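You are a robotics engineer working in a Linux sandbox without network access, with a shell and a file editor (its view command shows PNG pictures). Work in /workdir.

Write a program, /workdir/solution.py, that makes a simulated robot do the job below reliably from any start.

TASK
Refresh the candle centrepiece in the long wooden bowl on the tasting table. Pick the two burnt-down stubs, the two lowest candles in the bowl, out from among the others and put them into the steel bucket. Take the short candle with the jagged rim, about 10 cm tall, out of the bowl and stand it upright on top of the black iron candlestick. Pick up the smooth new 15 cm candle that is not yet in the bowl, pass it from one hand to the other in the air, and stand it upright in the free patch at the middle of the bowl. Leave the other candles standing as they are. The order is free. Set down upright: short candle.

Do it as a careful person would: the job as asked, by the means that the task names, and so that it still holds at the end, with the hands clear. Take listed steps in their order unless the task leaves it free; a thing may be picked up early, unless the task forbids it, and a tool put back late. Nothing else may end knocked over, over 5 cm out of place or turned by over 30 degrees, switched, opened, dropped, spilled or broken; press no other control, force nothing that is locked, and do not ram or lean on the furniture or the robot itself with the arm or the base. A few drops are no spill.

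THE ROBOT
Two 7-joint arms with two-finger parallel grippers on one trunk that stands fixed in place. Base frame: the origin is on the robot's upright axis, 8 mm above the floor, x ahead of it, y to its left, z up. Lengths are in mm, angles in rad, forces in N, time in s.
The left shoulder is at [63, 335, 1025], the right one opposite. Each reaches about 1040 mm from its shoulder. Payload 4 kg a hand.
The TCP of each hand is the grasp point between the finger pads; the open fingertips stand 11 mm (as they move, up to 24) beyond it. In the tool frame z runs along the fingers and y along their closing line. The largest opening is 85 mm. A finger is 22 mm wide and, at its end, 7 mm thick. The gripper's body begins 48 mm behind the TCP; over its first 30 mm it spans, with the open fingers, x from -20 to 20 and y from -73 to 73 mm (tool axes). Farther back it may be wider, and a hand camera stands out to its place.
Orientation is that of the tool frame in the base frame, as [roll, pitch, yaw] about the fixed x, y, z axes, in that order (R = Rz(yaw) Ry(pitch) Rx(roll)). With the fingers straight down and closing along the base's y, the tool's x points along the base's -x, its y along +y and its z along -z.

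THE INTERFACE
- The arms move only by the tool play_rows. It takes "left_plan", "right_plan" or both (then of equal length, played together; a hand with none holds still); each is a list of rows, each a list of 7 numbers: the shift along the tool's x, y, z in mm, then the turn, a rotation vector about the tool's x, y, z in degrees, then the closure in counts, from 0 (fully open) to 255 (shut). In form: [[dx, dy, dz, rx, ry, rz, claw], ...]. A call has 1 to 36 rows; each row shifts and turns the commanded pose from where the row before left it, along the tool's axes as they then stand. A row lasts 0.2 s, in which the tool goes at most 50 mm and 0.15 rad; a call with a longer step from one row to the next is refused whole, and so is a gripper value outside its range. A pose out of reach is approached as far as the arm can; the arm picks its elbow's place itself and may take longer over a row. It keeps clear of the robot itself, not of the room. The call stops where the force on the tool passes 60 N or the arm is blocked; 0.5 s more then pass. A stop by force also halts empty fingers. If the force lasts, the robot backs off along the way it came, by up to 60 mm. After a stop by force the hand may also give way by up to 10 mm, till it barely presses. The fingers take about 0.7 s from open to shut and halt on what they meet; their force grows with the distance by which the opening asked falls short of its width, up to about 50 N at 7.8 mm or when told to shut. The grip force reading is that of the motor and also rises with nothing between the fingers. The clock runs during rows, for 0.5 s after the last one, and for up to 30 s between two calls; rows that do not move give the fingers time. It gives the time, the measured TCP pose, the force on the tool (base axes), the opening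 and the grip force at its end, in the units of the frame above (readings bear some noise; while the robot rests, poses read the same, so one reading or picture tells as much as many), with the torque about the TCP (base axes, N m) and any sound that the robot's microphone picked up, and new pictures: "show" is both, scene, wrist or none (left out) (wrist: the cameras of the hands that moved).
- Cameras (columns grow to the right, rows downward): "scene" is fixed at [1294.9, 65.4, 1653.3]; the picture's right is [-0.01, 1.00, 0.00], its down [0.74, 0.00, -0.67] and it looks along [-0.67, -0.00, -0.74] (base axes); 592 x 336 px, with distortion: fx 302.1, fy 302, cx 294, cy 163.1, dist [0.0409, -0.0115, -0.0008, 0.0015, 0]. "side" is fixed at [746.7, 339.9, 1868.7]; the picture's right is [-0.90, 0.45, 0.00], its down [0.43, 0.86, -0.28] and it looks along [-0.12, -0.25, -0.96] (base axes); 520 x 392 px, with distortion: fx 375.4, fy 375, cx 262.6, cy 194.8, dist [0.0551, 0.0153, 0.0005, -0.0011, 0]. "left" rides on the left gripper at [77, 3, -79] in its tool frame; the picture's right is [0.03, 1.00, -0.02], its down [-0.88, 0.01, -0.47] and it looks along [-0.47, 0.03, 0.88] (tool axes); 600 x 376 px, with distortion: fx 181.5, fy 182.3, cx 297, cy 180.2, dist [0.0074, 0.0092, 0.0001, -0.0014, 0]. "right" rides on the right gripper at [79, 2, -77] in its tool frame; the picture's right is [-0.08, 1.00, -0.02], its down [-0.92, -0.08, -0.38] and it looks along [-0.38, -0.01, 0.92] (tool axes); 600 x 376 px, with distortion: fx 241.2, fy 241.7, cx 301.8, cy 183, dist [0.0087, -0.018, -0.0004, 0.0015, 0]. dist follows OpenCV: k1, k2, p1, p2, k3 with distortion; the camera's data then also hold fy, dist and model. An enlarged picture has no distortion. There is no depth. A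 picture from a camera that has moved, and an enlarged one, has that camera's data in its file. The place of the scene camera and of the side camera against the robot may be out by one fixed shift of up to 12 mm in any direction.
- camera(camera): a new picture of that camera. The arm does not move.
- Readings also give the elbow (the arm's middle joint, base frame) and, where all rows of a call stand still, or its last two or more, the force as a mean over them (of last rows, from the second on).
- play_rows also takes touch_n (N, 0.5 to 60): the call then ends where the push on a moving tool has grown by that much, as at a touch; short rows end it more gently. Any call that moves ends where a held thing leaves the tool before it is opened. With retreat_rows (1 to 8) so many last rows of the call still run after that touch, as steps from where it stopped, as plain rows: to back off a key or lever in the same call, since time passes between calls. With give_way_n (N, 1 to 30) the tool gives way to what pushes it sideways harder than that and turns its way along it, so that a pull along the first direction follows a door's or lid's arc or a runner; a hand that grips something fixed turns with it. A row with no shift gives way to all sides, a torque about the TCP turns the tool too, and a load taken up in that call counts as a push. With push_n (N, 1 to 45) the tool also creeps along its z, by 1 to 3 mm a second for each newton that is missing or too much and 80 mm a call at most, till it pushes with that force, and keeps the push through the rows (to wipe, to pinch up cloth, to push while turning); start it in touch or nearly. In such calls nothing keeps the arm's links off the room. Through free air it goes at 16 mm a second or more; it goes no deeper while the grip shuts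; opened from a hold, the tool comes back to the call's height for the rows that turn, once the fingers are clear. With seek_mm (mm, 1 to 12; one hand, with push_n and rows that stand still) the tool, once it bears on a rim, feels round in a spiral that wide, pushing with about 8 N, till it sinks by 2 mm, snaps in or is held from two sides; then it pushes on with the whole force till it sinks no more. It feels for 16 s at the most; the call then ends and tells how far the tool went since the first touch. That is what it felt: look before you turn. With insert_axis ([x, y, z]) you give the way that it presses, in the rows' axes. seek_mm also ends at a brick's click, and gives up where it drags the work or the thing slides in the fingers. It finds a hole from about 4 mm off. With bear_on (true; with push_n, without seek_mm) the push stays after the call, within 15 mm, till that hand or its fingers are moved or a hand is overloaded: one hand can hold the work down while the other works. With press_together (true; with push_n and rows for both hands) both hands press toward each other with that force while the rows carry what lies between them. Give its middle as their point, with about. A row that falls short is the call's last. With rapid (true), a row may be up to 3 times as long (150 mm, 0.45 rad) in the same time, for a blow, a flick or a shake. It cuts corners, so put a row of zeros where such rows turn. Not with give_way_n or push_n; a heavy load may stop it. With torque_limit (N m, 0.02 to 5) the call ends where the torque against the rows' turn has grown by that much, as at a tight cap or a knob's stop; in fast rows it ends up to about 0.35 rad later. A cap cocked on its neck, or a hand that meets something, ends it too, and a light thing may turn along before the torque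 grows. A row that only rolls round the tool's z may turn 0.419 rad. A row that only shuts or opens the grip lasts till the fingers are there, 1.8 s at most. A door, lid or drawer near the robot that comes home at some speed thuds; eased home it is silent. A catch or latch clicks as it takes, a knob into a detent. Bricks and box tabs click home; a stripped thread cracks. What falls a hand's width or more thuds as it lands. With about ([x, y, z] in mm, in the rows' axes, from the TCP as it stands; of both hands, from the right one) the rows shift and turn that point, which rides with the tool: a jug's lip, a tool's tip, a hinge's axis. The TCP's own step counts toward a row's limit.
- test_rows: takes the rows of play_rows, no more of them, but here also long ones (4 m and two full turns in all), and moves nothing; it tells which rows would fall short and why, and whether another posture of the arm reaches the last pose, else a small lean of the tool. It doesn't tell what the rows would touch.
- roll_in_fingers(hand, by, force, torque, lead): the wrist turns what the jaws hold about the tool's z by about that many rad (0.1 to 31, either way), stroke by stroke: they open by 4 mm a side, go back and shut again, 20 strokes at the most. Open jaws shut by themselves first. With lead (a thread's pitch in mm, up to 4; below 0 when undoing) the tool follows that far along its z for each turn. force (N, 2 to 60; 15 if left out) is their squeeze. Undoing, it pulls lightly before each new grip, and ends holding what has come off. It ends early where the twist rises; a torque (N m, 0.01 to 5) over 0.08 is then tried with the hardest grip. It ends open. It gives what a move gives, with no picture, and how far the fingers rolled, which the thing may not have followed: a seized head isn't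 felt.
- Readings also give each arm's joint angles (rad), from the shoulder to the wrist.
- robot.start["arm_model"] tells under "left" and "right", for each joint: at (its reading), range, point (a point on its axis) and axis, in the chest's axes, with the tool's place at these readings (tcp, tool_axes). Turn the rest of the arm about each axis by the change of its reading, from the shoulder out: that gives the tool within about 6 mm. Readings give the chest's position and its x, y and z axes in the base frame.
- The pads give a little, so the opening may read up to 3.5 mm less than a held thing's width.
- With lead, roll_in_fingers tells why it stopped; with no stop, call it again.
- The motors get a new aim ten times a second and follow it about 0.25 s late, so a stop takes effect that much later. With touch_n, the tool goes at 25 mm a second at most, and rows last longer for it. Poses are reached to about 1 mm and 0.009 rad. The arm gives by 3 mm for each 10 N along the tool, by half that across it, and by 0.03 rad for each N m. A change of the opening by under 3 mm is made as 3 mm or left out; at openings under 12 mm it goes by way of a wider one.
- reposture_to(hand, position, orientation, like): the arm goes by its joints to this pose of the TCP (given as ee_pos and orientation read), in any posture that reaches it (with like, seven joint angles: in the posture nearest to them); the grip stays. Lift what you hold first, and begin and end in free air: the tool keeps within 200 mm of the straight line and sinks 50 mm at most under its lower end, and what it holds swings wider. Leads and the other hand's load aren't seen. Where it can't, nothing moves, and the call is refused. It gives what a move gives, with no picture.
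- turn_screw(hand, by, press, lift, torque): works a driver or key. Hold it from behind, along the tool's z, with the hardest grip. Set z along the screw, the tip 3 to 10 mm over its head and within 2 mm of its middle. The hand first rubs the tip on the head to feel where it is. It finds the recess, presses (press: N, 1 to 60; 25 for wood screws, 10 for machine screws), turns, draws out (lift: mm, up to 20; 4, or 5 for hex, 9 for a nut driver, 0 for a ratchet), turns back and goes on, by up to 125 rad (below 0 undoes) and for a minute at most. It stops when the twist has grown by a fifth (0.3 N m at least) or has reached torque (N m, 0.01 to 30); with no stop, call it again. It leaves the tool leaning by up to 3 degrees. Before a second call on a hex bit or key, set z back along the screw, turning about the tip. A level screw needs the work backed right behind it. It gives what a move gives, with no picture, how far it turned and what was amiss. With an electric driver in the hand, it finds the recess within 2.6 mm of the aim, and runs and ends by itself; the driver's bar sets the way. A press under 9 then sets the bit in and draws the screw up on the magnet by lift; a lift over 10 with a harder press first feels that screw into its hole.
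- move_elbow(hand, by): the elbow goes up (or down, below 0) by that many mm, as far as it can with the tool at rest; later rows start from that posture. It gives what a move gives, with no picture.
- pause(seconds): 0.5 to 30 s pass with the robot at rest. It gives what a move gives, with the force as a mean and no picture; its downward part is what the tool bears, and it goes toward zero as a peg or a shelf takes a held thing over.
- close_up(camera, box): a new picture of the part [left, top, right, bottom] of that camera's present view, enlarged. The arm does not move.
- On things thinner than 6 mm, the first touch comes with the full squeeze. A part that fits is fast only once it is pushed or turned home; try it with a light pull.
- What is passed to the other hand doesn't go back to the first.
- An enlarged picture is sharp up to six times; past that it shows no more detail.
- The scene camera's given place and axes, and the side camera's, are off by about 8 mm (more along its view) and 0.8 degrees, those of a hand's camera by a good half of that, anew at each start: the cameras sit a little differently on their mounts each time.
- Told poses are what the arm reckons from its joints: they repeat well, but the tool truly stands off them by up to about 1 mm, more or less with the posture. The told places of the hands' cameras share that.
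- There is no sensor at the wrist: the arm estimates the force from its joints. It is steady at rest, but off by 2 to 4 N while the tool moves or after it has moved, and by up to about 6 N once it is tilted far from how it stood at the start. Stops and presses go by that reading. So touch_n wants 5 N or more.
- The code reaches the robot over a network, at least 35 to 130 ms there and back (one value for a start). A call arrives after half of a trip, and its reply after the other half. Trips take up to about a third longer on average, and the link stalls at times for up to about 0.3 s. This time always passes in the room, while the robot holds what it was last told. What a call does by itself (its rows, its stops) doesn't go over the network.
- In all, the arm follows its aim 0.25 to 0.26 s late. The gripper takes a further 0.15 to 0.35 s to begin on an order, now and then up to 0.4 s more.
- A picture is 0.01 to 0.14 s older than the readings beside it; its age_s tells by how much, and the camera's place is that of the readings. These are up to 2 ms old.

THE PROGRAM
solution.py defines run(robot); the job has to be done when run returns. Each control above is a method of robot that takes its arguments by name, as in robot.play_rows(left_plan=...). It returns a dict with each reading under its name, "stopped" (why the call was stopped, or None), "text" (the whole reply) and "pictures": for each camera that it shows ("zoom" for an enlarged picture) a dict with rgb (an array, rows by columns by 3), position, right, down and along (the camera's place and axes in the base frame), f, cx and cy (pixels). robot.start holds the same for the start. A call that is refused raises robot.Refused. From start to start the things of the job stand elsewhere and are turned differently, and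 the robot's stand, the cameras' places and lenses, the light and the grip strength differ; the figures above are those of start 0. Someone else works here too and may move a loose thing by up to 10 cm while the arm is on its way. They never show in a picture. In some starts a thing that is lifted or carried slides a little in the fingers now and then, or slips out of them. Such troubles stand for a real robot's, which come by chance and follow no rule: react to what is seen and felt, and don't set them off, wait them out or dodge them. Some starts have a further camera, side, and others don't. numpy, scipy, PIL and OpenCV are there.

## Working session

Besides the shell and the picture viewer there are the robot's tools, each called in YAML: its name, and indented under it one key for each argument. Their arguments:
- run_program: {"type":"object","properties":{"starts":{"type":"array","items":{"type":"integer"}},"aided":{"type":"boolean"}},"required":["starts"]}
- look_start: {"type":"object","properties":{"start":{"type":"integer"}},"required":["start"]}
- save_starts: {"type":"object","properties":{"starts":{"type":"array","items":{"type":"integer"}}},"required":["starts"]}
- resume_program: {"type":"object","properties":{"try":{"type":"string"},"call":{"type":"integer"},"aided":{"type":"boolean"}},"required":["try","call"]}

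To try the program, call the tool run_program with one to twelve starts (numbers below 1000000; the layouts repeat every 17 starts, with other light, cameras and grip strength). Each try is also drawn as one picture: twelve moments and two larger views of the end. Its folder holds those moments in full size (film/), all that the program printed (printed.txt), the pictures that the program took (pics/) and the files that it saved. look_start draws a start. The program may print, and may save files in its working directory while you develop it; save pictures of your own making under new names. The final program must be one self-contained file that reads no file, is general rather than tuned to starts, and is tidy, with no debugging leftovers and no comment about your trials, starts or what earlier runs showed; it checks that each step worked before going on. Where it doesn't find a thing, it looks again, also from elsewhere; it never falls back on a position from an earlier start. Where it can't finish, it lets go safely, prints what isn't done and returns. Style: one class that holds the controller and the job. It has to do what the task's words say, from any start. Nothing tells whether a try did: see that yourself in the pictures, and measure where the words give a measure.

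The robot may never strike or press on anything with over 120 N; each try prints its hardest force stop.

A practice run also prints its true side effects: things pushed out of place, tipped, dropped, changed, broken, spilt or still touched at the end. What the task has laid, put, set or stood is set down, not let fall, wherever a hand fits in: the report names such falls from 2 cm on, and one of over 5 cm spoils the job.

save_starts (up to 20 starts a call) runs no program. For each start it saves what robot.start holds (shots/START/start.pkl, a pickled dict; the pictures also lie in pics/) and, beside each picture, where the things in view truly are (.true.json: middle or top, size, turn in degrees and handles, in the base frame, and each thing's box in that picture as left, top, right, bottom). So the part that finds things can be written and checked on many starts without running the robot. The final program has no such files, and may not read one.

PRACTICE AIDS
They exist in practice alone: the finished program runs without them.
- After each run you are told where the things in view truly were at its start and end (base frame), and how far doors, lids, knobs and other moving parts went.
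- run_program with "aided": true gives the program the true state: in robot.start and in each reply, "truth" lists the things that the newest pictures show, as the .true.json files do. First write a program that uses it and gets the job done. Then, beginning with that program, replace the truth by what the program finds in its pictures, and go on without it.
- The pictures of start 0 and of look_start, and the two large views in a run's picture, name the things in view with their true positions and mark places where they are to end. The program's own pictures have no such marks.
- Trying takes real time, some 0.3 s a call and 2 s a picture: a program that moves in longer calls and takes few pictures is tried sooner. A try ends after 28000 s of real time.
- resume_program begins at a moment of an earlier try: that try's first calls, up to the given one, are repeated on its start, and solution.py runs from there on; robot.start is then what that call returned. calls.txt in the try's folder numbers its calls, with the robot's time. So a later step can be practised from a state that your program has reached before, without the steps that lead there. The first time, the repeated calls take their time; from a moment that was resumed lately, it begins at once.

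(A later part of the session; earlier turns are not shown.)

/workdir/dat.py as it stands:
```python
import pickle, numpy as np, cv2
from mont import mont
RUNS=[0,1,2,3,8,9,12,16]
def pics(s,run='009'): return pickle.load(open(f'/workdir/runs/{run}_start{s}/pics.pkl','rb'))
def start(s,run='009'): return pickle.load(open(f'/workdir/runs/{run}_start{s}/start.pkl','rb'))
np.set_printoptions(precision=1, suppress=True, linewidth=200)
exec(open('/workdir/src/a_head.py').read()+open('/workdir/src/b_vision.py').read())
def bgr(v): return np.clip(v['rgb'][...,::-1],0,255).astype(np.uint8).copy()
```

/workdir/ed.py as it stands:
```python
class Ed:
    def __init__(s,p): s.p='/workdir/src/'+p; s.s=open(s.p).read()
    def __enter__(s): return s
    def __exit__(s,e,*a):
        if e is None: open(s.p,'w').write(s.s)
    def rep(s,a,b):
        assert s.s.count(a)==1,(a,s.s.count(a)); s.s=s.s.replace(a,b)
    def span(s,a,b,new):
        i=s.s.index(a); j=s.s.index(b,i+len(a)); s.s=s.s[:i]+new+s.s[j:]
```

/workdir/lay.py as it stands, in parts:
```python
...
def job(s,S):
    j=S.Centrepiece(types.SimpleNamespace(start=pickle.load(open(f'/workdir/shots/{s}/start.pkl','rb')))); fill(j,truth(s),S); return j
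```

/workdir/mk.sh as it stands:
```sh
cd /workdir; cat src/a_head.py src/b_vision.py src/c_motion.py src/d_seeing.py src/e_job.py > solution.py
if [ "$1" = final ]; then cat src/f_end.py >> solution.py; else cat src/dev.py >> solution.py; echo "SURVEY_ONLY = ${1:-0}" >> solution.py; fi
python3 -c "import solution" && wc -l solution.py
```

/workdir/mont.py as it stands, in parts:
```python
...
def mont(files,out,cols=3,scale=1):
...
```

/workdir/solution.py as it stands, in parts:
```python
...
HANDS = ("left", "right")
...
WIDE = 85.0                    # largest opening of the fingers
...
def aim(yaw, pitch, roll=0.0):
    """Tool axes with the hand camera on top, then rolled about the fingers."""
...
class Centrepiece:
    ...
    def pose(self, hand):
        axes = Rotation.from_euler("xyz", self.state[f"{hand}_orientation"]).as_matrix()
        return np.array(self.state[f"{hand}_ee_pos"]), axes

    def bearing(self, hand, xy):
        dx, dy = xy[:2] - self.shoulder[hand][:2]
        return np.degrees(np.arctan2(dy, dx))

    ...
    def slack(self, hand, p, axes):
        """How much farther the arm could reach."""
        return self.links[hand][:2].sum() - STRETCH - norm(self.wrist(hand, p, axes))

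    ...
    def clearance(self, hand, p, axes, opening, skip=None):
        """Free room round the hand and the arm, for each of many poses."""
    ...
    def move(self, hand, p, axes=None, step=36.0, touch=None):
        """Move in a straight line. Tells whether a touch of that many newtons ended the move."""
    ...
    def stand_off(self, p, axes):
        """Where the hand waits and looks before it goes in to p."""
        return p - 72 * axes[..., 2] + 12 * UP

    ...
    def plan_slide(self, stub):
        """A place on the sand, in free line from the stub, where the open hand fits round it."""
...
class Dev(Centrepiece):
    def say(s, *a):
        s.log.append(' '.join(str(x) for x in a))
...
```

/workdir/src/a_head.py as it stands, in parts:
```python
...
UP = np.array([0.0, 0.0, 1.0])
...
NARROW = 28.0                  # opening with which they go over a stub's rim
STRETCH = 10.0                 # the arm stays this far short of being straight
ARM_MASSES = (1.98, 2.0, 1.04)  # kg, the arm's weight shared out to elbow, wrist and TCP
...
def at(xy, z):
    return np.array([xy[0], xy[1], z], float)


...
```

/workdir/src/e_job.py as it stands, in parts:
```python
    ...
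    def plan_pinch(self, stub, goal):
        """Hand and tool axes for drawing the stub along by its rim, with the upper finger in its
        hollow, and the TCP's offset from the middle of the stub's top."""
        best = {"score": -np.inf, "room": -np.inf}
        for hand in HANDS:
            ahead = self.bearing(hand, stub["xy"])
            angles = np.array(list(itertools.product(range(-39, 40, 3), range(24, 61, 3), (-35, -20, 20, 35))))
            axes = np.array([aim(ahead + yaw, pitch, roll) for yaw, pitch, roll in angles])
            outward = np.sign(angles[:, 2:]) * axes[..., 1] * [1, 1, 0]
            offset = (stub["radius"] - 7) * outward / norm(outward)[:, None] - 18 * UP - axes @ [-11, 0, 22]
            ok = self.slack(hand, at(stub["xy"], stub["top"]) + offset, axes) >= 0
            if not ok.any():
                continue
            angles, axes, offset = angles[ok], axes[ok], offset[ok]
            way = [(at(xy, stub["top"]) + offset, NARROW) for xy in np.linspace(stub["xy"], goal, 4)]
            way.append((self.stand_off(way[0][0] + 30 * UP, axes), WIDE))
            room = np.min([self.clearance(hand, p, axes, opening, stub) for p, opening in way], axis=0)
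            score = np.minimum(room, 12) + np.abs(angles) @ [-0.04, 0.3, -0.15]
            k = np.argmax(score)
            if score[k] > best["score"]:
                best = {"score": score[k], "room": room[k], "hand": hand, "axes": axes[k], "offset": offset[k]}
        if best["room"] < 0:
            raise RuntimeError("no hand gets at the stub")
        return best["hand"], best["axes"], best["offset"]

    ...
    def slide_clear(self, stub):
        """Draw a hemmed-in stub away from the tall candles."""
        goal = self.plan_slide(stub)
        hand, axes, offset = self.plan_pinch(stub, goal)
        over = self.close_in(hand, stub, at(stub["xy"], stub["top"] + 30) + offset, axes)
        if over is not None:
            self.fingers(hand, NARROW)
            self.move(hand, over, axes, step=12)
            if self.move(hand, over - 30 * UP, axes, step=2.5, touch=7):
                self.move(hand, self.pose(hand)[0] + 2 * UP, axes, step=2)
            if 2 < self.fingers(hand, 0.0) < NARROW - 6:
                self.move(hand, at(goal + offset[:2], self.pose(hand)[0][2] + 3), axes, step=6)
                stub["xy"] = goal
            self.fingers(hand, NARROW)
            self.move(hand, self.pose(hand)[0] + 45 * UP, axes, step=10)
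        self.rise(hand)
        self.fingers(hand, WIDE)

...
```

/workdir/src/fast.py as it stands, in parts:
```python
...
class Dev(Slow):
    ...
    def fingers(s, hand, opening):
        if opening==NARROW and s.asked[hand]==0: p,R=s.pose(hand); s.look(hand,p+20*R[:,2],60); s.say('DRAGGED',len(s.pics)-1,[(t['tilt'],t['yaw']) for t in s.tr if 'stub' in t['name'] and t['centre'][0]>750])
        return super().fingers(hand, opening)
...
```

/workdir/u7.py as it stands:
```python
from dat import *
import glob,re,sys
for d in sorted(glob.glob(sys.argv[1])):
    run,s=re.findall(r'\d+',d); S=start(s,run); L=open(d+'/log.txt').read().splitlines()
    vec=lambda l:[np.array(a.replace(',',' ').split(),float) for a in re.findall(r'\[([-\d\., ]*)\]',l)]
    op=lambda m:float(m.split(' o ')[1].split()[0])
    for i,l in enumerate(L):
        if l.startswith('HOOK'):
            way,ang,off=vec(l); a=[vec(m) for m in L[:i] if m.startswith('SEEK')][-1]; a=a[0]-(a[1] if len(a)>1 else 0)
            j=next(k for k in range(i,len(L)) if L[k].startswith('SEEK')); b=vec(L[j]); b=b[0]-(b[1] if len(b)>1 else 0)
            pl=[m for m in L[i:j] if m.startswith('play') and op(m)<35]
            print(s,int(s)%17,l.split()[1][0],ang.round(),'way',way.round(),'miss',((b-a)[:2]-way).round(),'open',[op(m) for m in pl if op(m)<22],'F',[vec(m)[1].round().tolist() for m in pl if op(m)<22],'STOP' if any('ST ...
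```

View /workdir/v/a.png

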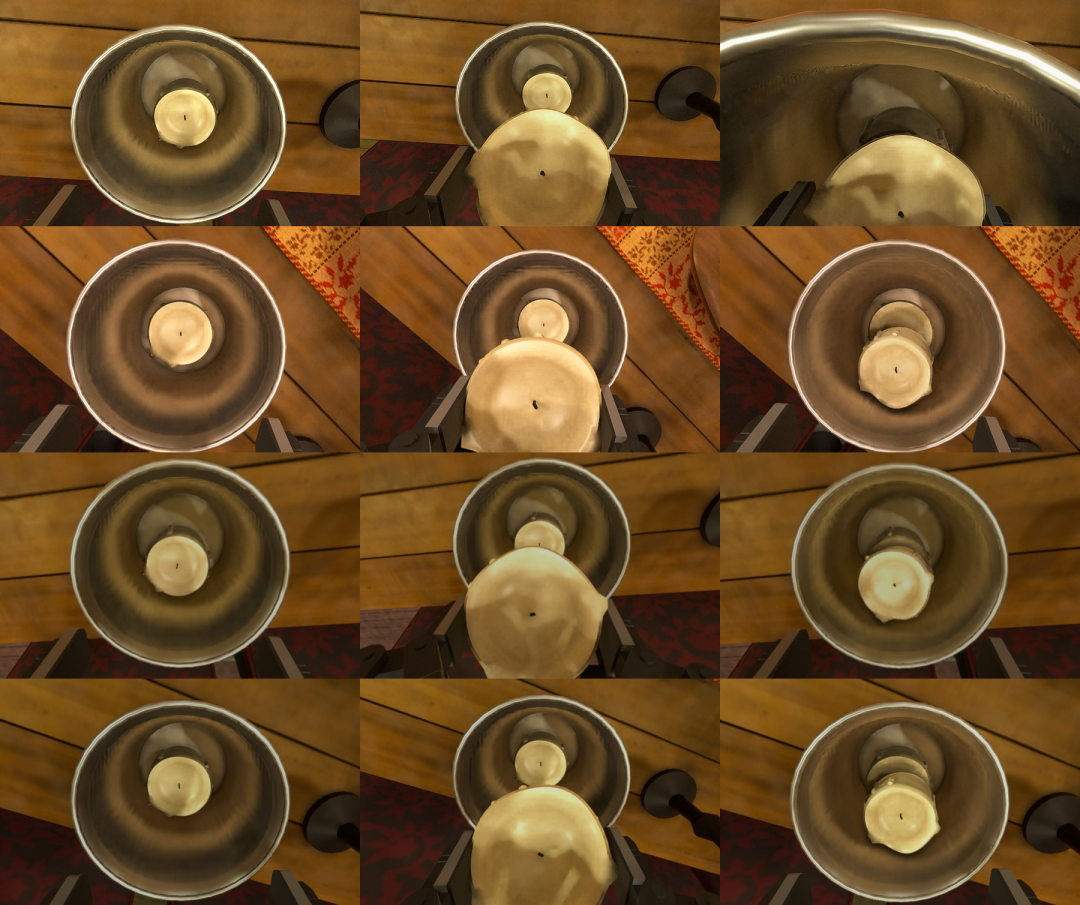

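run_program:
  starts: [101,103,105,109,106,22,12,110]
  aided: true

```text
start 101: the program ran to its end; ended at 190 s after 82 calls; force stops 0; side effects: none; picture: runs/015_start101/film.png
truly, at the start (base frame, mm): candle stub middle [924.0, -175.0, 837.0], turned -162.0 degrees; steel spittoon middle [659.0, 112.0, 838.0], turned -179.0 degrees; candle stub middle [1003.0, -228.0, 833.0], turned -111.0 degrees; short ragged candle middle [982.0, -88.0, 859.0], turned 123.0 degrees; iron candlestick middle [614.0, -150.0, 863.0], turned -178.0 degrees; new pillar candle middle [604.0, -409.0, 837.0], turned -177.0 degrees; dough bowl's middle top [944.0, -473.0, 807.0], turned 177.0 degrees
truly, at the end (base frame, mm): candle stub middle [648.0, 118.0, 796.0], turned -163.0 degrees; steel spittoon middle [658.0, 112.0, 838.0], turned -179.0 degrees; candle stub middle [634.0, 114.0, 848.0], turned -74.0 degrees; short ragged candle middle [982.0, -89.0, 859.0], turned 123.0 degrees; iron candlestick middle [614.0, -150.0, 863.0], turned -178.0 degrees; new pillar candle middle [604.0, -409.0, 837.0], turned -177.0 degrees; dough bowl's middle top [944.0, -474.0, 807.0], turned 177.0 degrees
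Done: put the first stub into the bucket.
Done: put the second stub into the bucket.

start 103: the program ran to its end; ended at 455 s after 205 calls; force stops 0; side effects: none; picture: runs/015_start103/film.png
truly, at the start (base frame, mm): candle stub middle [907.0, -14.0, 844.0], turned 178.0 degrees; steel spittoon middle [623.0, 274.0, 845.0], turned -165.0 degrees; candle stub middle [1007.0, -63.0, 840.0], turned -141.0 degrees; short ragged candle middle [946.0, 79.0, 866.0], turned 71.0 degrees; iron candlestick middle [614.0, -16.0, 870.0], turned 179.0 degrees; new pillar candle middle [628.0, -276.0, 843.0], turned -179.0 degrees; dough bowl's middle top [971.0, -308.0, 813.0], turned -179.0 degrees
truly, at the end (base frame, mm): candle stub middle [606.0, 272.0, 802.0], turned -162.0 degrees; steel spittoon middle [622.0, 274.0, 845.0], turned -165.0 degrees; candle stub middle [600.0, 273.0, 858.0], turned 166.0 degrees; short ragged candle middle [946.0, 78.0, 866.0], turned 71.0 degrees; iron candlestick middle [614.0, -16.0, 870.0], turned 179.0 degrees; new pillar candle middle [628.0, -276.0, 843.0], turned -179.0 degrees; dough bowl's middle top [971.0, -308.0, 813.0], turned -179.0 degrees
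Done: put the first stub into the bucket.
Trouble while trying to put the second stub into the bucket: the right arm was stopped in row 9 (right hand): the held thing left the tool; the commanded pose is now the measured one.
Done: put the second stub into the bucket.

start 105: the program ran to its end; ended at 177 s after 81 calls; force stops 0; side effects: none; picture: runs/015_start105/film.png
truly, at the start (base frame, mm): candle stub middle [918.0, 3.0, 829.0], turned -163.0 degrees; steel spittoon middle [600.0, 250.0, 830.0], turned -163.0 degrees; candle stub middle [1013.0, -59.0, 825.0], turned 165.0 degrees; short ragged candle middle [968.0, 90.0, 852.0], turned 95.0 degrees; iron candlestick middle [611.0, -2.0, 856.0], turned 171.0 degrees; new pillar candle middle [645.0, -263.0, 829.0], turned -177.0 degrees; dough bowl's middle top [968.0, -297.0, 799.0], turned -178.0 degrees
truly, at the end (base frame, mm): candle stub middle [581.0, 255.0, 788.0], turned 173.0 degrees; steel spittoon middle [596.0, 252.0, 830.0], turned -163.0 degrees; candle stub middle [576.0, 258.0, 843.0], turned 163.0 degrees; short ragged candle middle [968.0, 90.0, 852.0], turned 95.0 degrees; iron candlestick middle [611.0, -2.0, 856.0], turned 171.0 degrees; new pillar candle middle [645.0, -263.0, 829.0], turned -177.0 degrees; dough bowl's middle top [968.0, -297.0, 799.0], turned -178.0 degrees
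Done: put the first stub into the bucket.
Done: put the second stub into the bucket.

start 109: the program ran to its end; ended at 159 s after 78 calls; force stops 0; side effects: none; picture: runs/015_start109/film.png
truly, at the start (base frame, mm): candle stub middle [884.0, 51.0, 845.0], turned -163.0 degrees; steel spittoon middle [602.0, 316.0, 846.0], turned 163.0 degrees; candle stub middle [990.0, 17.0, 841.0], turned 132.0 degrees; short ragged candle middle [928.0, 144.0, 867.0], turned 152.0 degrees; iron candlestick middle [587.0, 76.0, 871.0], turned -161.0 degrees; new pillar candle middle [599.0, -192.0, 844.0], turned 166.0 degrees; dough bowl's middle top [930.0, -236.0, 814.0], turned 180.0 degrees
truly, at the end (base frame, mm): candle stub middle [588.0, 314.0, 803.0], turned -165.0 degrees; steel spittoon middle [601.0, 316.0, 846.0], turned 163.0 degrees; candle stub middle [577.0, 316.0, 856.0], turned 148.0 degrees; short ragged candle middle [928.0, 144.0, 867.0], turned 152.0 degrees; iron candlestick middle [587.0, 76.0, 871.0], turned -161.0 degrees; new pillar candle middle [599.0, -192.0, 844.0], turned 166.0 degrees; dough bowl's middle top [930.0, -236.0, 814.0], turned 180.0 degrees
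Done: put the first stub into the bucket.
Done: put the second stub into the bucket.

start 106: the program ran to its end; ended at 191 s after 83 calls; force stops 0; side effects: none; picture: runs/015_start106/film.png
truly, at the start (base frame, mm): candle stub middle [887.0, 19.0, 841.0], turned 151.0 degrees; steel spittoon middle [636.0, 283.0, 842.0], turned 160.0 degrees; candle stub middle [982.0, -57.0, 837.0], turned 133.0 degrees; short ragged candle middle [939.0, 91.0, 863.0], turned 117.0 degrees; iron candlestick middle [591.0, 38.0, 867.0], turned 168.0 degrees; new pillar candle middle [592.0, -230.0, 841.0], turned 161.0 degrees; dough bowl's middle top [924.0, -285.0, 811.0], turned 178.0 degrees
truly, at the end (base frame, mm): candle stub middle [619.0, 285.0, 800.0], turned 132.0 degrees; steel spittoon middle [635.0, 283.0, 842.0], turned 160.0 degrees; candle stub middle [620.0, 288.0, 853.0], turned 147.0 degrees; short ragged candle middle [939.0, 91.0, 863.0], turned 117.0 degrees; iron candlestick middle [591.0, 38.0, 867.0], turned 168.0 degrees; new pillar candle middle [592.0, -230.0, 841.0], turned 161.0 degrees; dough bowl's middle top [924.0, -285.0, 811.0], turned 178.0 degrees
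Done: put the first stub into the bucket.
Done: put the second stub into the bucket.

start 22: the program ran to its end; ended at 164 s after 78 calls; force stops 0; side effects: none; picture: runs/015_start22/film.png
truly, at the start (base frame, mm): candle stub middle [909.0, 120.0, 834.0], turned 164.0 degrees; steel spittoon middle [615.0, 384.0, 835.0], turned 171.0 degrees; candle stub middle [1007.0, 55.0, 830.0], turned 175.0 degrees; short ragged candle middle [973.0, 191.0, 856.0], turned 144.0 degrees; iron candlestick middle [617.0, 113.0, 860.0], turned 180.0 degrees; new pillar candle middle [614.0, -140.0, 833.0], turned 174.0 degrees; dough bowl's middle top [950.0, -190.0, 803.0], turned 179.0 degrees
truly, at the end (base frame, mm): candle stub middle [613.0, 386.0, 792.0], turned 133.0 degrees; steel spittoon middle [615.0, 384.0, 835.0], turned 171.0 degrees; candle stub middle [596.0, 380.0, 847.0], turned -176.0 degrees; short ragged candle middle [973.0, 191.0, 856.0], turned 144.0 degrees; iron candlestick middle [617.0, 113.0, 860.0], turned 180.0 degrees; new pillar candle middle [614.0, -140.0, 833.0], turned 174.0 degrees; dough bowl's middle top [950.0, -190.0, 803.0], turned 179.0 degrees
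Done: put the first stub into the bucket.
Done: put the second stub into the bucket.

start 12: the program ran to its end; ended at 187 s after 82 calls; force stops 0; side effects: none; picture: runs/015_start12/film.png
truly, at the start (base frame, mm): candle stub middle [895.0, -119.0, 830.0], turned -159.0 degrees; steel spittoon middle [640.0, 191.0, 831.0], turned -171.0 degrees; candle stub middle [990.0, -196.0, 826.0], turned 156.0 degrees; short ragged candle middle [950.0, -39.0, 852.0], turned 170.0 degrees; iron candlestick middle [604.0, -87.0, 856.0], turned 177.0 degrees; new pillar candle middle [596.0, -339.0, 829.0], turned -175.0 degrees; dough bowl's middle top [920.0, -424.0, 799.0], turned 175.0 degrees
truly, at the end (base frame, mm): candle stub middle [626.0, 186.0, 788.0], turned -120.0 degrees; steel spittoon middle [639.0, 191.0, 831.0], turned -171.0 degrees; candle stub middle [614.0, 189.0, 841.0], turned 175.0 degrees; short ragged candle middle [950.0, -39.0, 852.0], turned 171.0 degrees; iron candlestick middle [604.0, -87.0, 856.0], turned 177.0 degrees; new pillar candle middle [596.0, -339.0, 829.0], turned -175.0 degrees; dough bowl's middle top [920.0, -424.0, 799.0], turned 175.0 degrees
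Done: put the first stub into the bucket.
Done: put the second stub into the bucket.

start 110: the program ran to its end; ended at 231 s after 110 calls; force stops 0; side effects: none; picture: runs/015_start110/film.png
truly, at the start (base frame, mm): candle stub middle [893.0, 334.0, 833.0], turned -159.0 degrees; steel spittoon middle [588.0, 568.0, 834.0], turned 176.0 degrees; candle stub middle [1004.0, 282.0, 829.0], turned -124.0 degrees; short ragged candle middle [937.0, 427.0, 855.0], turned 138.0 degrees; iron candlestick middle [604.0, 326.0, 860.0], turned -172.0 degrees; new pillar candle middle [617.0, 67.0, 833.0], turned 164.0 degrees; dough bowl's middle top [966.0, 46.0, 803.0], turned -176.0 degrees
truly, at the end (base frame, mm): candle stub middle [580.0, 564.0, 792.0], turned -144.0 degrees; steel spittoon middle [588.0, 568.0, 834.0], turned 175.0 degrees; candle stub middle [569.0, 556.0, 845.0], turned -54.0 degrees; short ragged candle middle [937.0, 427.0, 855.0], turned 138.0 degrees; iron candlestick middle [604.0, 326.0, 860.0], turned -172.0 degrees; new pillar candle middle [617.0, 67.0, 833.0], turned 164.0 degrees; dough bowl's middle top [966.0, 46.0, 803.0], turned -176.0 degrees
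Done: put the first stub into the bucket.
Done: put the second stub into the bucket.
```

```bash
cd /workdir && python3 u7.py 'runs/015_*' | sed 's/\.0\b//g;s/, /,/g'; for s in 103 110; do grep -E "^(SEEK.*stub|PLAN|HOOK)|STOP" runs/015_start$s/log.txt | sed 's/ q \[[^]]*\] [0-9]* / /;s/  */ /g' | cut -c1-130 | sed -n '5,32p'; echo; done
```

```text
101 16 r [ 3. 45. 14.] way [-93.  49.] miss [1. 2.] open [10.1,9.5] F [[-0,2,1],[-3,2,-4]]   8 [(0,-105)]
103 1 r [ 7. 36. 28.] way [-101.   29.] miss [106. -37.] open [0] F [[-1,2,2]]   8 [(0,-146)]
103 1 r [ 9. 36. 28.] way [-101.   29.] miss [100. -31.] open [0] F [[-1,1,4]]   11 [(0,-155)]
103 1 r [ 9. 36. 28.] way [-101.   29.] miss [ 83. -47.] open [0] F [[1,3,3]]   14 [(0,171)]
103 1 r [-7. 30. 30.] way [-46.  59.] miss [ 45. -43.] open [11.6,0,0] F [[0,2,2],[-2,1,-2],[0,2,-2]] STOP
103 1 r [-3. 36. 28.] way [-66.  35.] miss [ 55. -38.] open [0] F [[1,2,3]]   19 [(0,171)]
103 1 r [-6. 33. 17.] way [-58.  48.] miss [ 46. -45.] open [0] F [[1,1,-2]] STOP  22 [(0,153)]
103 1 r [-2. 39. 15.] way [-58.  48.] miss [-2.  3.] open [12.8,12.8] F [[-0,1,1],[-1,1,-1]]   25 [(3,148)]
103 1 r [18. 45. 14.] way [-45.   3.] miss [-2.  3.] open [12.4,12.4] F [[-2,1,2],[1,1,0]]   30 [(0,149)]
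105 3 r [10. 36. 28.] way [-101.   29.] miss [-3. -7.] open [13.2,12.4] F [[-3,-1,4],[0,-2,4]]   8 [(19,165)]
106 4 l [-11.  36.  28.] way [-93.  49.] miss [-3.  2.] open [12.1,11.7] F [[0,2,6],[4,-3,4]]   8 [(20,134)]
109 7 l [-34.  36. -16.] way [-101.   29.] miss [-2.  1.] open [13.6,13.3] F [[-1,-2,3],[-0,-1,-0]]   8 [(5,135)]
110 8 l [-3. 48. 23.] way [-101.   29.] miss [107. -30.] open [0] F [[-2,2,2]] STOP  8 [(0,-110)]
110 8 l [ 3. 48. 23.] way [-101.   29.] miss [105. -34.] open [0] F [[-4,1,7]]   11 [(0,-102)]
110 8 l [-3. 45. 24.] way [-93.  49.] miss [ 3. -3.] open [11.2,10.9] F [[-3,1,4],[-3,1,0]]   14 [(10,-103)]
12 12 r [-7. 45. 24.] way [-93.  49.] miss [-6. -0.] open [12.4,12.4] F [[1,-1,6],[2,-1,4]]   8 [(9,155)]
22 5 l [-1. 36. 16.] way [-101.   29.] miss [-9.  6.] open [9.2,9.2] F [[-3,0,3],[-1,1,1]]   8 [(0,163)]
SEEK 6 1 stub [1008.6 -63.7 852.7] err [ 1.6 -0.7 1.7] tilt 0
PLAN stub score -58.6 room -28.8 hand right yaw -0.3 pitch 26.0 lead 7.0
HOOK right [-100.9 28.9] [ 6.7 36. 27.6] [-28.2 31.9 2.2]
SEEK 9 1 stub [1013.7 -70.8 849.7] err [ 1.7 0.2 -1.3] tilt 0
PLAN stub score -67.0 room -35.6 hand right yaw -0.8 pitch 26.0 lead 7.0
HOOK right [-100.9 28.9] [ 9.2 36. 27.6] [-29.6 30.6 2.2]
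SEEK 12 1 stub [1012.1 -71.8 851.8] err [1.1 1.2 0.8] tilt 0
PLAN stub score -68.2 room -36.6 hand right yaw -0.8 pitch 26.0 lead 7.0
HOOK right [-100.9 28.9] [ 9.2 36. 27.6] [-29.6 30.7 2.2]
SEEK 15 1 stub [994.6 -90.2 847.7] err [ 1.6 0.8 -3.3] tilt 0
PLAN stub score -81.1 room -46.7 hand right yaw -9.6 pitch 30.0 lead 7.0
HOOK right [-46.2 59.1] [-6.6 30. 29.8] [-20.5 38.2 0.8]
play r 213.4 [943.7, -14.8, 868.8] o 0.0 F [-1.5, 1.2, -2.2] STOP stopped in row 9 (right hand): the held thing left the tool; the
SEEK 17 1 stub [991.4 -77. 852.1] err [-0.6 -2. 1.1] tilt 0
PLAN stub score -66.6 room -35.2 hand right yaw -8.8 pitch 30.0 lead 7.0
HOOK right [-66.2 35.2] [-2.8 36. 27.6] [-22.6 36.1 2.2]
SEEK 20 1 stub [981.3 -79.8 854.4] err [ 0.3 -1.8 3.4] tilt 0
PLAN stub score -22.8 room -15.1 hand left yaw -24.0 pitch 26.0 lead 7.0
HOOK right [-57.5 48.2] [-5.8 33. 16.7] [-15.3 35.9 2.7]
play r 282.4 [966.3, -39.4, 878.0] o 0.0 F [0.8, 0.9, -1.8] STOP stopped in row 3 (right hand): the held thing left the tool; the 
SEEK 23 1 stub [971.5 -75.3 850.8] err [ 1.5 -0.3 -0.2] tilt 0
PLAN stub score -14.8 room -8.0 hand left yaw -36.0 pitch 26.0 lead 7.0
HOOK right [-57.5 48.2] [-2.4 39. 15.4] [-16.1 34.7 3.9]
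SEEK 26 1 stub [912.7 -25.8 851.1] err [ 2.7 -1.8 0.1] tilt 0
PLAN stub score 18.5 room 20.7 hand left yaw -6.6 pitch 46.0 lead 7.0
SEEK 28 1 stub [959.9 -32.9 850.6] err [-0.1 0.1 -0.4] tilt 0
PLAN stub score -5.3 room -0.9 hand left yaw -6.0 pitch 34.0 lead 7.0
HOOK right [-44.9 3.1] [18.3 45. 14. ] [-25.8 27.1 4.9]

SEEK 6 1 stub [1006. 279.4 841.7] err [ 2. -1.6 1.7] tilt 0
PLAN stub score -16.3 room -9.2 hand left yaw -27.1 pitch 34.0 lead 7.0
HOOK left [-100.9 28.9] [-3.1 48. 22.6] [-20.5 35. 4.4]
play l 95.0 [985.3, 317.2, 869.7] o 0.0 F [-1.9, 1.5, 1.7] STOP stopped in row 2 (left hand): the held thing left the tool; the co
SEEK 9 1 stub [1011.7 279.2 842.5] err [ 1.7 -0.8 2.5] tilt 0
PLAN stub score -13.6 room -7.0 hand left yaw -27.1 pitch 34.0 lead 7.0
HOOK left [-100.9 28.9] [ 2.9 48. 22.6] [-24. 32.6 4.4]
SEEK 12 1 stub [1013.7 273.9 839.3] err [-0.3 -1.1 -0.7] tilt 0
PLAN stub score -18.5 room -10.6 hand left yaw -27.4 pitch 30.0 lead 7.0
HOOK left [-92.7 49.3] [-3.4 45. 23.9] [-20.9 35.4 3.9]
SEEK 15 1 stub [924.3 319.3 840.8] err [ 0.3 -1.7 0.8] tilt 0
PLAN stub score 13.1 room 12.7 hand left yaw -4.7 pitch 38.0 lead 7.0
```

```bash
cd /workdir && python3 - <<'EOF'
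from ed import Ed
with Ed('a_head.py') as e:
    e.rep("STRETCH = 10.0 ","PINCH = 9.0                    # opening that holds the rim and can't squeeze it out\nSTRETCH = 10.0 ")
with Ed('e_job.py') as e:
    e.rep("- 18 * UP - axes @","- 23 * UP - axes @")
    e.rep("way[0][0] + 30 * UP","way[0][0] + 38 * UP")
    e.rep('stub["top"] + 30) + offset','stub["top"] + 38) + offset')
    e.span('            if self.move(hand, over - 30 * UP','            self.fingers(hand, NARROW)','''            self.move(hand, over - 47 * UP, axes, step=2.5, touch=7)
            self.move(hand, self.pose(hand)[0] + 4 * UP, axes, step=2)
            self.fingers(hand, PINCH)
            self.move(hand, at(goal + offset[:2], self.pose(hand)[0][2] + 1.5), axes, step=5, touch=25)
            stub["xy"] = self.pose(hand)[0][:2] - offset[:2]
''')
with Ed('fast.py') as e:
    e.rep("s.asked[hand]==0","s.asked[hand]==PINCH")
    e.rep("s.say('DRAGGED',len(s.pics)-1,[(t['tilt'],t['yaw'])","s.say('DRAGGED',len(s.pics)-1,[(t['tilt'],t['yaw'],'az',round((np.degrees(np.arctan2(*(p+R@[-11,0,22]-t['centre'])[1::-1]))-t['yaw'])%360),'z',round((p+R@[-11,0,22])[2]-t['centre'][2]-22))")
EOF
sh mk.sh 0 && cat src/fast.py >> solution.py
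```

```text
1111 solution.py
```

run_program:
  starts: [103,110,108,111,107,102,120]
  aided: true

```text
start 103: the program ran to its end; ended at 229 s after 101 calls; force stops 0; side effects: none; picture: runs/016_start103/film.png
truly, at the start (base frame, mm): candle stub middle [907.0, -14.0, 844.0], turned 178.0 degrees; steel spittoon middle [623.0, 274.0, 845.0], turned -165.0 degrees; candle stub middle [1007.0, -63.0, 840.0], turned -141.0 degrees; short ragged candle middle [946.0, 79.0, 866.0], turned 71.0 degrees; iron candlestick middle [614.0, -16.0, 870.0], turned 179.0 degrees; new pillar candle middle [628.0, -276.0, 843.0], turned -179.0 degrees; dough bowl's middle top [971.0, -308.0, 813.0], turned -179.0 degrees
truly, at the end (base frame, mm): candle stub middle [605.0, 274.0, 802.0], turned -169.0 degrees; steel spittoon middle [622.0, 275.0, 845.0], turned -165.0 degrees; candle stub middle [597.0, 272.0, 857.0], turned -76.0 degrees; short ragged candle middle [946.0, 79.0, 866.0], turned 71.0 degrees; iron candlestick middle [614.0, -16.0, 870.0], turned 179.0 degrees; new pillar candle middle [628.0, -276.0, 843.0], turned -179.0 degrees; dough bowl's middle top [971.0, -308.0, 813.0], turned -179.0 degrees
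Done: put the first stub into the bucket.
Done: put the second stub into the bucket.

start 110: the program ran to its end; ended at 231 s after 111 calls; force stops 0; side effects: none; picture: runs/016_start110/film.png
truly, at the start (base frame, mm): candle stub middle [893.0, 334.0, 833.0], turned -159.0 degrees; steel spittoon middle [588.0, 568.0, 834.0], turned 176.0 degrees; candle stub middle [1004.0, 282.0, 829.0], turned -124.0 degrees; short ragged candle middle [937.0, 427.0, 855.0], turned 138.0 degrees; iron candlestick middle [604.0, 326.0, 860.0], turned -172.0 degrees; new pillar candle middle [617.0, 67.0, 833.0], turned 164.0 degrees; dough bowl's middle top [966.0, 46.0, 803.0], turned -176.0 degrees
truly, at the end (base frame, mm): candle stub middle [572.0, 564.0, 792.0], turned -156.0 degrees; steel spittoon middle [589.0, 568.0, 834.0], turned 176.0 degrees; candle stub middle [576.0, 563.0, 845.0], turned -76.0 degrees; short ragged candle middle [937.0, 427.0, 855.0], turned 138.0 degrees; iron candlestick middle [604.0, 326.0, 860.0], turned -172.0 degrees; new pillar candle middle [617.0, 67.0, 833.0], turned 164.0 degrees; dough bowl's middle top [966.0, 46.0, 803.0], turned -176.0 degrees
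Trouble while trying to put the first stub into the bucket: the stub slipped out of the left hand.
Trouble while trying to put the first stub into the bucket: the stub slipped out of the left hand.
Done: put the first stub into the bucket.
Done: put the second stub into the bucket.

start 108: the program ran to its end; ended at 265 s after 112 calls; force stops 0; side effects: none; picture: runs/016_start108/film.png
truly, at the start (base frame, mm): candle stub middle [874.0, -74.0, 838.0], turned 97.0 degrees; steel spittoon middle [596.0, 210.0, 839.0], turned 175.0 degrees; candle stub middle [976.0, -134.0, 834.0], turned -169.0 degrees; short ragged candle middle [936.0, 13.0, 861.0], turned 175.0 degrees; iron candlestick middle [578.0, -43.0, 864.0], turned -174.0 degrees; new pillar candle middle [558.0, -297.0, 838.0], turned 161.0 degrees; dough bowl's middle top [898.0, -374.0, 808.0], turned 175.0 degrees
truly, at the end (base frame, mm): candle stub middle [580.0, 210.0, 797.0], turned 81.0 degrees; steel spittoon middle [595.0, 210.0, 839.0], turned 175.0 degrees; candle stub middle [574.0, 225.0, 849.0], turned -161.0 degrees; short ragged candle middle [936.0, 12.0, 861.0], turned 175.0 degrees; iron candlestick middle [578.0, -43.0, 864.0], turned -174.0 degrees; new pillar candle middle [558.0, -297.0, 838.0], turned 161.0 degrees; dough bowl's middle top [898.0, -374.0, 808.0], turned 175.0 degrees
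Done: put the first stub into the bucket.
Done: put the second stub into the bucket.

start 111: the program ran to its end; ended at 167 s after 79 calls; force stops 0; side effects: none; picture: runs/016_start111/film.png
truly, at the start (base frame, mm): candle stub middle [912.0, -302.0, 836.0], turned 108.0 degrees; steel spittoon middle [650.0, 11.0, 837.0], turned -169.0 degrees; candle stub middle [1002.0, -351.0, 832.0], turned -140.0 degrees; short ragged candle middle [965.0, -219.0, 858.0], turned 144.0 degrees; iron candlestick middle [631.0, -268.0, 862.0], turned -179.0 degrees; new pillar candle middle [589.0, -525.0, 836.0], turned 172.0 degrees; dough bowl's middle top [926.0, -596.0, 806.0], turned 175.0 degrees
truly, at the end (base frame, mm): candle stub middle [659.0, 8.0, 795.0], turned 128.0 degrees; steel spittoon middle [651.0, 11.0, 837.0], turned -169.0 degrees; candle stub middle [638.0, 3.0, 849.0], turned -91.0 degrees; short ragged candle middle [965.0, -219.0, 858.0], turned 144.0 degrees; iron candlestick middle [631.0, -268.0, 862.0], turned -179.0 degrees; new pillar candle middle [589.0, -525.0, 836.0], turned 172.0 degrees; dough bowl's middle top [926.0, -596.0, 806.0], turned 175.0 degrees
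Done: put the first stub into the bucket.
Done: put the second stub into the bucket.

start 107: the program ran to its end; ended at 191 s after 93 calls; force stops 0; side effects: none; picture: runs/016_start107/film.png
truly, at the start (base frame, mm): candle stub middle [909.0, 120.0, 834.0], turned 164.0 degrees; steel spittoon middle [615.0, 384.0, 835.0], turned 171.0 degrees; candle stub middle [1007.0, 55.0, 830.0], turned 175.0 degrees; short ragged candle middle [973.0, 191.0, 856.0], turned 144.0 degrees; iron candlestick middle [617.0, 113.0, 860.0], turned 180.0 degrees; new pillar candle middle [614.0, -140.0, 833.0], turned 174.0 degrees; dough bowl's middle top [950.0, -190.0, 803.0], turned 179.0 degrees
truly, at the end (base frame, mm): candle stub middle [607.0, 386.0, 792.0], turned 130.0 degrees; steel spittoon middle [615.0, 384.0, 835.0], turned 171.0 degrees; candle stub middle [597.0, 396.0, 845.0], turned -150.0 degrees; short ragged candle middle [973.0, 191.0, 856.0], turned 143.0 degrees; iron candlestick middle [617.0, 113.0, 860.0], turned 180.0 degrees; new pillar candle middle [614.0, -140.0, 833.0], turned 174.0 degrees; dough bowl's middle top [950.0, -190.0, 803.0], turned 179.0 degrees
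Done: put the first stub into the bucket.
Done: put the second stub into the bucket.

start 102: the program ran to its end; ended at 164 s after 79 calls; force stops 0; side effects: none; picture: runs/016_start102/film.png
truly, at the start (base frame, mm): candle stub middle [895.0, 85.0, 827.0], turned 178.0 degrees; steel spittoon middle [615.0, 355.0, 828.0], turned 163.0 degrees; candle stub middle [972.0, 42.0, 823.0], turned 167.0 degrees; short ragged candle middle [971.0, 183.0, 849.0], turned 51.0 degrees; iron candlestick middle [595.0, 112.0, 853.0], turned 174.0 degrees; new pillar candle middle [600.0, -148.0, 827.0], turned 171.0 degrees; dough bowl's middle top [932.0, -197.0, 797.0], turned 178.0 degrees
truly, at the end (base frame, mm): candle stub middle [599.0, 347.0, 786.0], turned -141.0 degrees; steel spittoon middle [615.0, 355.0, 828.0], turned 163.0 degrees; candle stub middle [605.0, 356.0, 838.0], turned -179.0 degrees; short ragged candle middle [971.0, 183.0, 849.0], turned 51.0 degrees; iron candlestick middle [595.0, 112.0, 853.0], turned 174.0 degrees; new pillar candle middle [600.0, -148.0, 827.0], turned 171.0 degrees; dough bowl's middle top [932.0, -197.0, 797.0], turned 178.0 degrees
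Done: put the first stub into the bucket.
Done: put the second stub into the bucket.

start 120: the program ran to its end; ended at 223 s after 94 calls; force stops 0; side effects: none; picture: runs/016_start120/film.png
truly, at the start (base frame, mm): candle stub middle [907.0, -14.0, 844.0], turned 178.0 degrees; steel spittoon middle [623.0, 274.0, 845.0], turned -165.0 degrees; candle stub middle [1007.0, -63.0, 840.0], turned -141.0 degrees; short ragged candle middle [946.0, 79.0, 866.0], turned 71.0 degrees; iron candlestick middle [614.0, -16.0, 870.0], turned 179.0 degrees; new pillar candle middle [628.0, -276.0, 843.0], turned -179.0 degrees; dough bowl's middle top [971.0, -308.0, 813.0], turned -179.0 degrees
truly, at the end (base frame, mm): candle stub middle [610.0, 281.0, 802.0], turned 129.0 degrees; steel spittoon middle [620.0, 275.0, 845.0], turned -165.0 degrees; candle stub middle [600.0, 293.0, 855.0], turned -170.0 degrees; short ragged candle middle [946.0, 79.0, 866.0], turned 71.0 degrees; iron candlestick middle [614.0, -16.0, 870.0], turned 179.0 degrees; new pillar candle middle [628.0, -276.0, 843.0], turned -179.0 degrees; dough bowl's middle top [971.0, -308.0, 813.0], turned -179.0 degrees
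Done: put the first stub into the bucket.
Done: put the second stub into the bucket.
```

```bash
cd /workdir && python3 u7.py 'runs/016_*' | sed 's/\.0\b//g;s/, /,/g'
```

```text
102 0 l [-14.  45.  14.] way [-80.  68.] miss [-3.  8.] open [18.9,18.9] F [[0,-1,3],[1,-2,4]]   8 [(0,167,'az',279,'z',-19)]
103 1 r [10. 36. 28.] way [-101.   29.] miss [79.  6.] open [12.4,10] F [[0,1,4],[0,2,0]] STOP  8 [(46,-130,'az',262,'z',-34)]
103 1 r [18. 39. 15.] way [-74. -10.] miss [3. 3.] open [18.4,11.6] F [[-0,1,2],[4,1,5]]   11 [(1,-79,'az',204,'z',-14)]
107 5 l [-4. 36. 16.] way [-101.   29.] miss [7. 5.] open [8.2,7.9] F [[-1,0,5],[1,-1,5]] STOP  8 [(0,-167,'az',287,'z',-5)]
108 6 r [ 9. 48. 13.] way [-93.  49.] miss [-3. -0.] open [18.8,12] F [[1,2,1],[1,-0,4]]   8 [(0,-173,'az',278,'z',-13)]
108 6 r [13. 51. 12.] way [-72.  21.] miss [-3.  3.] open [12.4,12.4] F [[-1,2,1],[1,2,1]] STOP  13 [(0,-174,'az',289,'z',-12)]
110 8 l [-0. 48. 13.] way [-101.   29.] miss [ 1. -1.] open [11.5,11.2] F [[0,1,7],[-0,0,7]]   14 [(0,-116,'az',221,'z',-13)]
111 9 r [ 5. 48. 13.] way [-101.   29.] miss [-0. -1.] open [19.2,19.2] F [[0,4,2],[2,2,3]] STOP  8 [(2,-140,'az',250,'z',-14)]
120 1 r [ 7. 36. 28.] way [-93.  49.] miss [-4. -0.] open [16.4,16.4] F [[0,-2,3],[2,-2,2]]   10 [(0,-149,'az',259,'z',-17)]
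```

```bash
cd /workdir && for s in 108 103; do sed -n '/^HOOK/,/^SEEK/p' runs/016_start$s/log.txt | sed 's/ q \[[^]]*\] [0-9]* / /;s/  */ /g;s/, /,/g' | cut -c1-100 | awk '/^SEEK/{print;exit} /HOOK|DRAG/||$6<40'; done; grep -E "^(SEEK.*stub|PLAN)" runs/016_start108/log.txt | sed 's/  */ /g' | tail -8;  grep -B2 "left the tool" runs/016_start110/log.txt | sed 's/ q \[[^]]*\] [0-9]* / /;s/  */ /g;s/, /,/g' | cut -c1-100; python3 - <<'EOF'
from dat import *
mont([bgr(pics(s,'016')[i]) for s,i in ((102,8),(103,8),(107,8),(108,8),(111,8),(120,10))],'v/a.png',3,0.6)
EOF
```

```text
HOOK right [-92.7 49.3] [ 9. 48. 13.2] [-20.2 30.9 0.3]
play r 105.7 [909.3,-111.3,965.8] o 28.1 F [0.4,1.2,-1.6] 
play r 108.7 [956.4,-104.0,899.9] o 28.3 F [0.3,1.4,0.8] 
play r 113.3 [956.7,-103.6,859.3] o 28.3 F [-0.8,0.5,4.2] T 
play r 114.5 [956.6,-103.3,859.7] o 28.3 F [0.2,2.4,1.5] 
play r 116.3 [957.3,-103.7,861.7] o 18.8 F [0.9,2.3,1.2] 
play r 121.5 [865.4,-55.9,865.8] o 12.0 F [1.2,-0.5,4.1] T 
DRAGGED 8 [(0,-173.0,'az',278,'z',-13)]
play r 123.7 [865.3,-55.8,866.0] o 28.3 F [0.2,2.9,-1.8] 
play r 126.3 [863.6,-54.9,905.7] o 28.3 F [0.2,1.9,-3.4] 
play r 129.3 [864.0,-55.2,1095.5] o 28.1 F [-0.7,2.0,-2.4] 
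SEEK 9 1 stub [882.3 -85.8 843.5] err [ 2.3 -0.8 -1.5] tilt 0
HOOK right [-100.9 28.9] [ 9.8 36. 27.6] [-29.9 30.3 -2.8]
play r 103.9 [921.9,-40.1,959.7] o 28.4 F [0.1,1.8,-1.1] 
play r 106.9 [974.1,-31.3,903.3] o 28.4 F [-0.8,1.2,0.2] 
play r 111.5 [975.1,-31.5,863.7] o 28.8 F [0.3,1.9,4.2] T 
play r 112.7 [974.0,-31.5,864.0] o 28.4 F [0.8,1.8,2.6] 
play r 114.5 [974.4,-32.2,867.6] o 12.4 F [0.2,0.8,4.1] 
play r 117.0 [937.5,-18.5,864.3] o 10.0 F [0.3,1.6,0.1] T STOP stopped in row 8 (right hand): the he
DRAGGED 8 [(46,-130.0,'az',262,'z',-34)]
play r 118.7 [937.9,-18.5,865.3] o 28.0 F [0.2,1.2,0.2] 
play r 121.3 [937.8,-19.2,910.3] o 28.0 F [0.6,1.4,-4.0] 
play r 124.2 [931.0,-21.7,1099.8] o 28.0 F [0.6,1.8,-1.5] 
SEEK 9 1 stub [985.2 -27. 851.6] err [0.2 1. 0.6] tilt 0
SEEK 6 1 stub [ 976.7 -135.9 847.3] err [ 0.7 -1.9 2.3] tilt 0
PLAN stub score -28.2 room -8.7 hand right yaw -20.0 pitch 30.0 lead 7.0
SEEK 9 1 stub [882.3 -85.8 843.5] err [ 2.3 -0.8 -1.5] tilt 0
PLAN stub score 19.5 room 23.8 hand left yaw -14.8 pitch 46.0 lead 7.0
SEEK 11 1 stub [ 955.4 -116.9 845.3] err [-0.6 2.1 0.3] tilt 0
PLAN stub score -3.9 room 0.2 hand left yaw -22.5 pitch 26.0 lead 7.0
SEEK 14 1 stub [879.8 -96.3 844.3] err [-1.2 -1.3 -0.7] tilt 0
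PLAN stub score 20.6 room 26.7 hand left yaw -19.5 pitch 46.0 lead 7.0
play l 38.9 [890.3,334.0,854.6] o 73.9 F [-1.1,2.3,-1.2] 
play l 41.5 [890.0,334.1,920.1] o 73.9 F [-1.5,1.5,-2.9] 
play l 43.2 [883.2,334.4,978.9] o 11.2 F [-1.5,0.3,1.1] STOP stopped in row 4 (left hand): the held 
--
play l 72.2 [886.1,334.4,850.4] o 73.9 F [-1.3,2.5,2.6] 
play l 73.2 [885.8,332.6,852.1] o 73.9 F [-1.5,0.9,-2.0] 
play l 75.4 [885.8,332.3,917.2] o 0.0 F [-2.2,0.7,0.5] STOP stopped in row 9 (left hand): the held t
```

View /workdir/v/a.png

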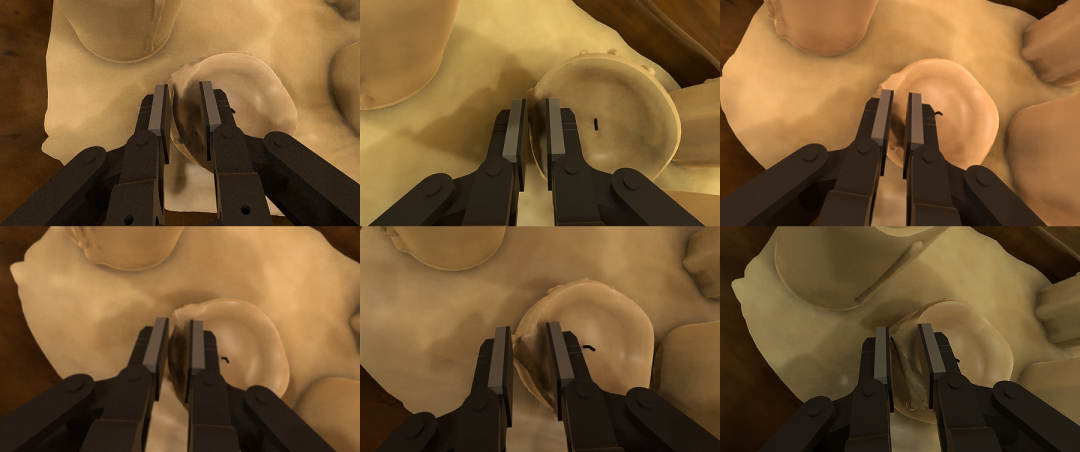

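```bash
cd /workdir && cat > u9.py <<'EOF'
from lay import *
import solution as S
from solution import *
def plan_pinch(self, stub, goal, grips):
    out=[]
    for hand in HANDS:
        ahead = self.bearing(hand, stub["xy"])
        angles = np.array([(y,p,s*r,s*a) for y in range(-39, 40, 3) for p in range(24, 61, 3) for r,a in grips for s in (-1,1)])
        axes = np.array([aim(ahead + yaw, pitch, -roll) for yaw, pitch, roll,_ in angles])
        outward = np.array([aim(ahead+yaw+a,0)[:,2] for yaw,_,_,a in angles])
        offset = 31 * outward - axes @ [-11, 0, 22]-21*UP
        ok = self.slack(hand, at(stub["xy"], stub['top']) + offset, axes) >= 0
        if not ok.any(): continue
        angles, axes, offset = angles[ok], axes[ok], offset[ok]
        way = [(at(xy, stub["top"]) + offset, o) for xy,o in zip(np.linspace(stub["xy"], goal, 4),(28,12,12,28))]
        way.append((self.stand_off(way[0][0] + 38 * UP, axes), WIDE))
        rooms=np.array([self.clearance(hand, p, axes, opening, stub) for p, opening in way]); room = rooms.min(axis=0)
        score = np.minimum(room, 12) + np.abs(angles)@[-0.04,0.3,0,0]
        k = np.argmax(score); out.append((round(score[k]),hand[0],round(room[k]),int(rooms[:,k].argmin()),angles[k,:2].tolist()))
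    return max(out)[1:]
for s in (1,3,4,5,7,10,12):
    j=job(s,S); A,B=j.stubs; j.things=[t for t in j.things if t is not B]
    goal=j.plan_slide(A)
    print(s,*[plan_pinch(j,A,goal,[g]) for g in ((35,112),(20,102),(20,117),(10,111),(0,90),(0,110),(-15,95))])
EOF
python3 u9.py | tr -d "',"
```

```text
1 (r 11 3 [-9 36]) (r 3 0 [-6 36]) (l 12 3 [-9 27]) (l 11 3 [-12 27]) (r 1 0 [-9 33]) (l 9 0 [-9 27]) (l 5 3 [-9 24])
3 (r 5 0 [-6 36]) (r 0 0 [-9 33]) (l 6 0 [-9 27]) (l 3 3 [-12 24]) (r -8 3 [-9 30]) (l 3 3 [-9 24]) (r -9 0 [-9 30])
4 (l 13 0 [12 36]) (l 9 0 [-27 24]) (l 12 0 [-24 30]) (l 10 1 [-24 27]) (l 3 3 [-24 24]) (l 8 0 [-21 27]) (l 4 0 [-21 27])
5 (l 13 0 [9 39]) (l 11 0 [12 36]) (l 16 0 [12 39]) (l 11 0 [12 39]) (l 11 0 [-24 30]) (l 12 0 [-21 36]) (l 12 0 [-21 30])
7 (r 15 0 [-3 36]) (l 13 1 [-18 36]) (l 14 1 [-15 39]) (l 12 0 [-12 36]) (l 10 1 [-15 33]) (l 10 0 [-12 39]) (l 9 0 [-12 33])
10 (r 12 0 [-3 51]) (r 13 0 [-21 42]) (r 13 0 [-24 42]) (r 9 0 [-21 42]) (r 8 0 [-21 39]) (r 11 3 [-24 33]) (r 7 0 [-21 42])
12 (r 12 0 [-6 48]) (r 9 0 [-18 39]) (r 10 0 [-21 39]) (r 9 0 [-21 39]) (r 8 1 [-21 36]) (r 7 0 [-21 39]) (r 6 0 [-21 39])
```

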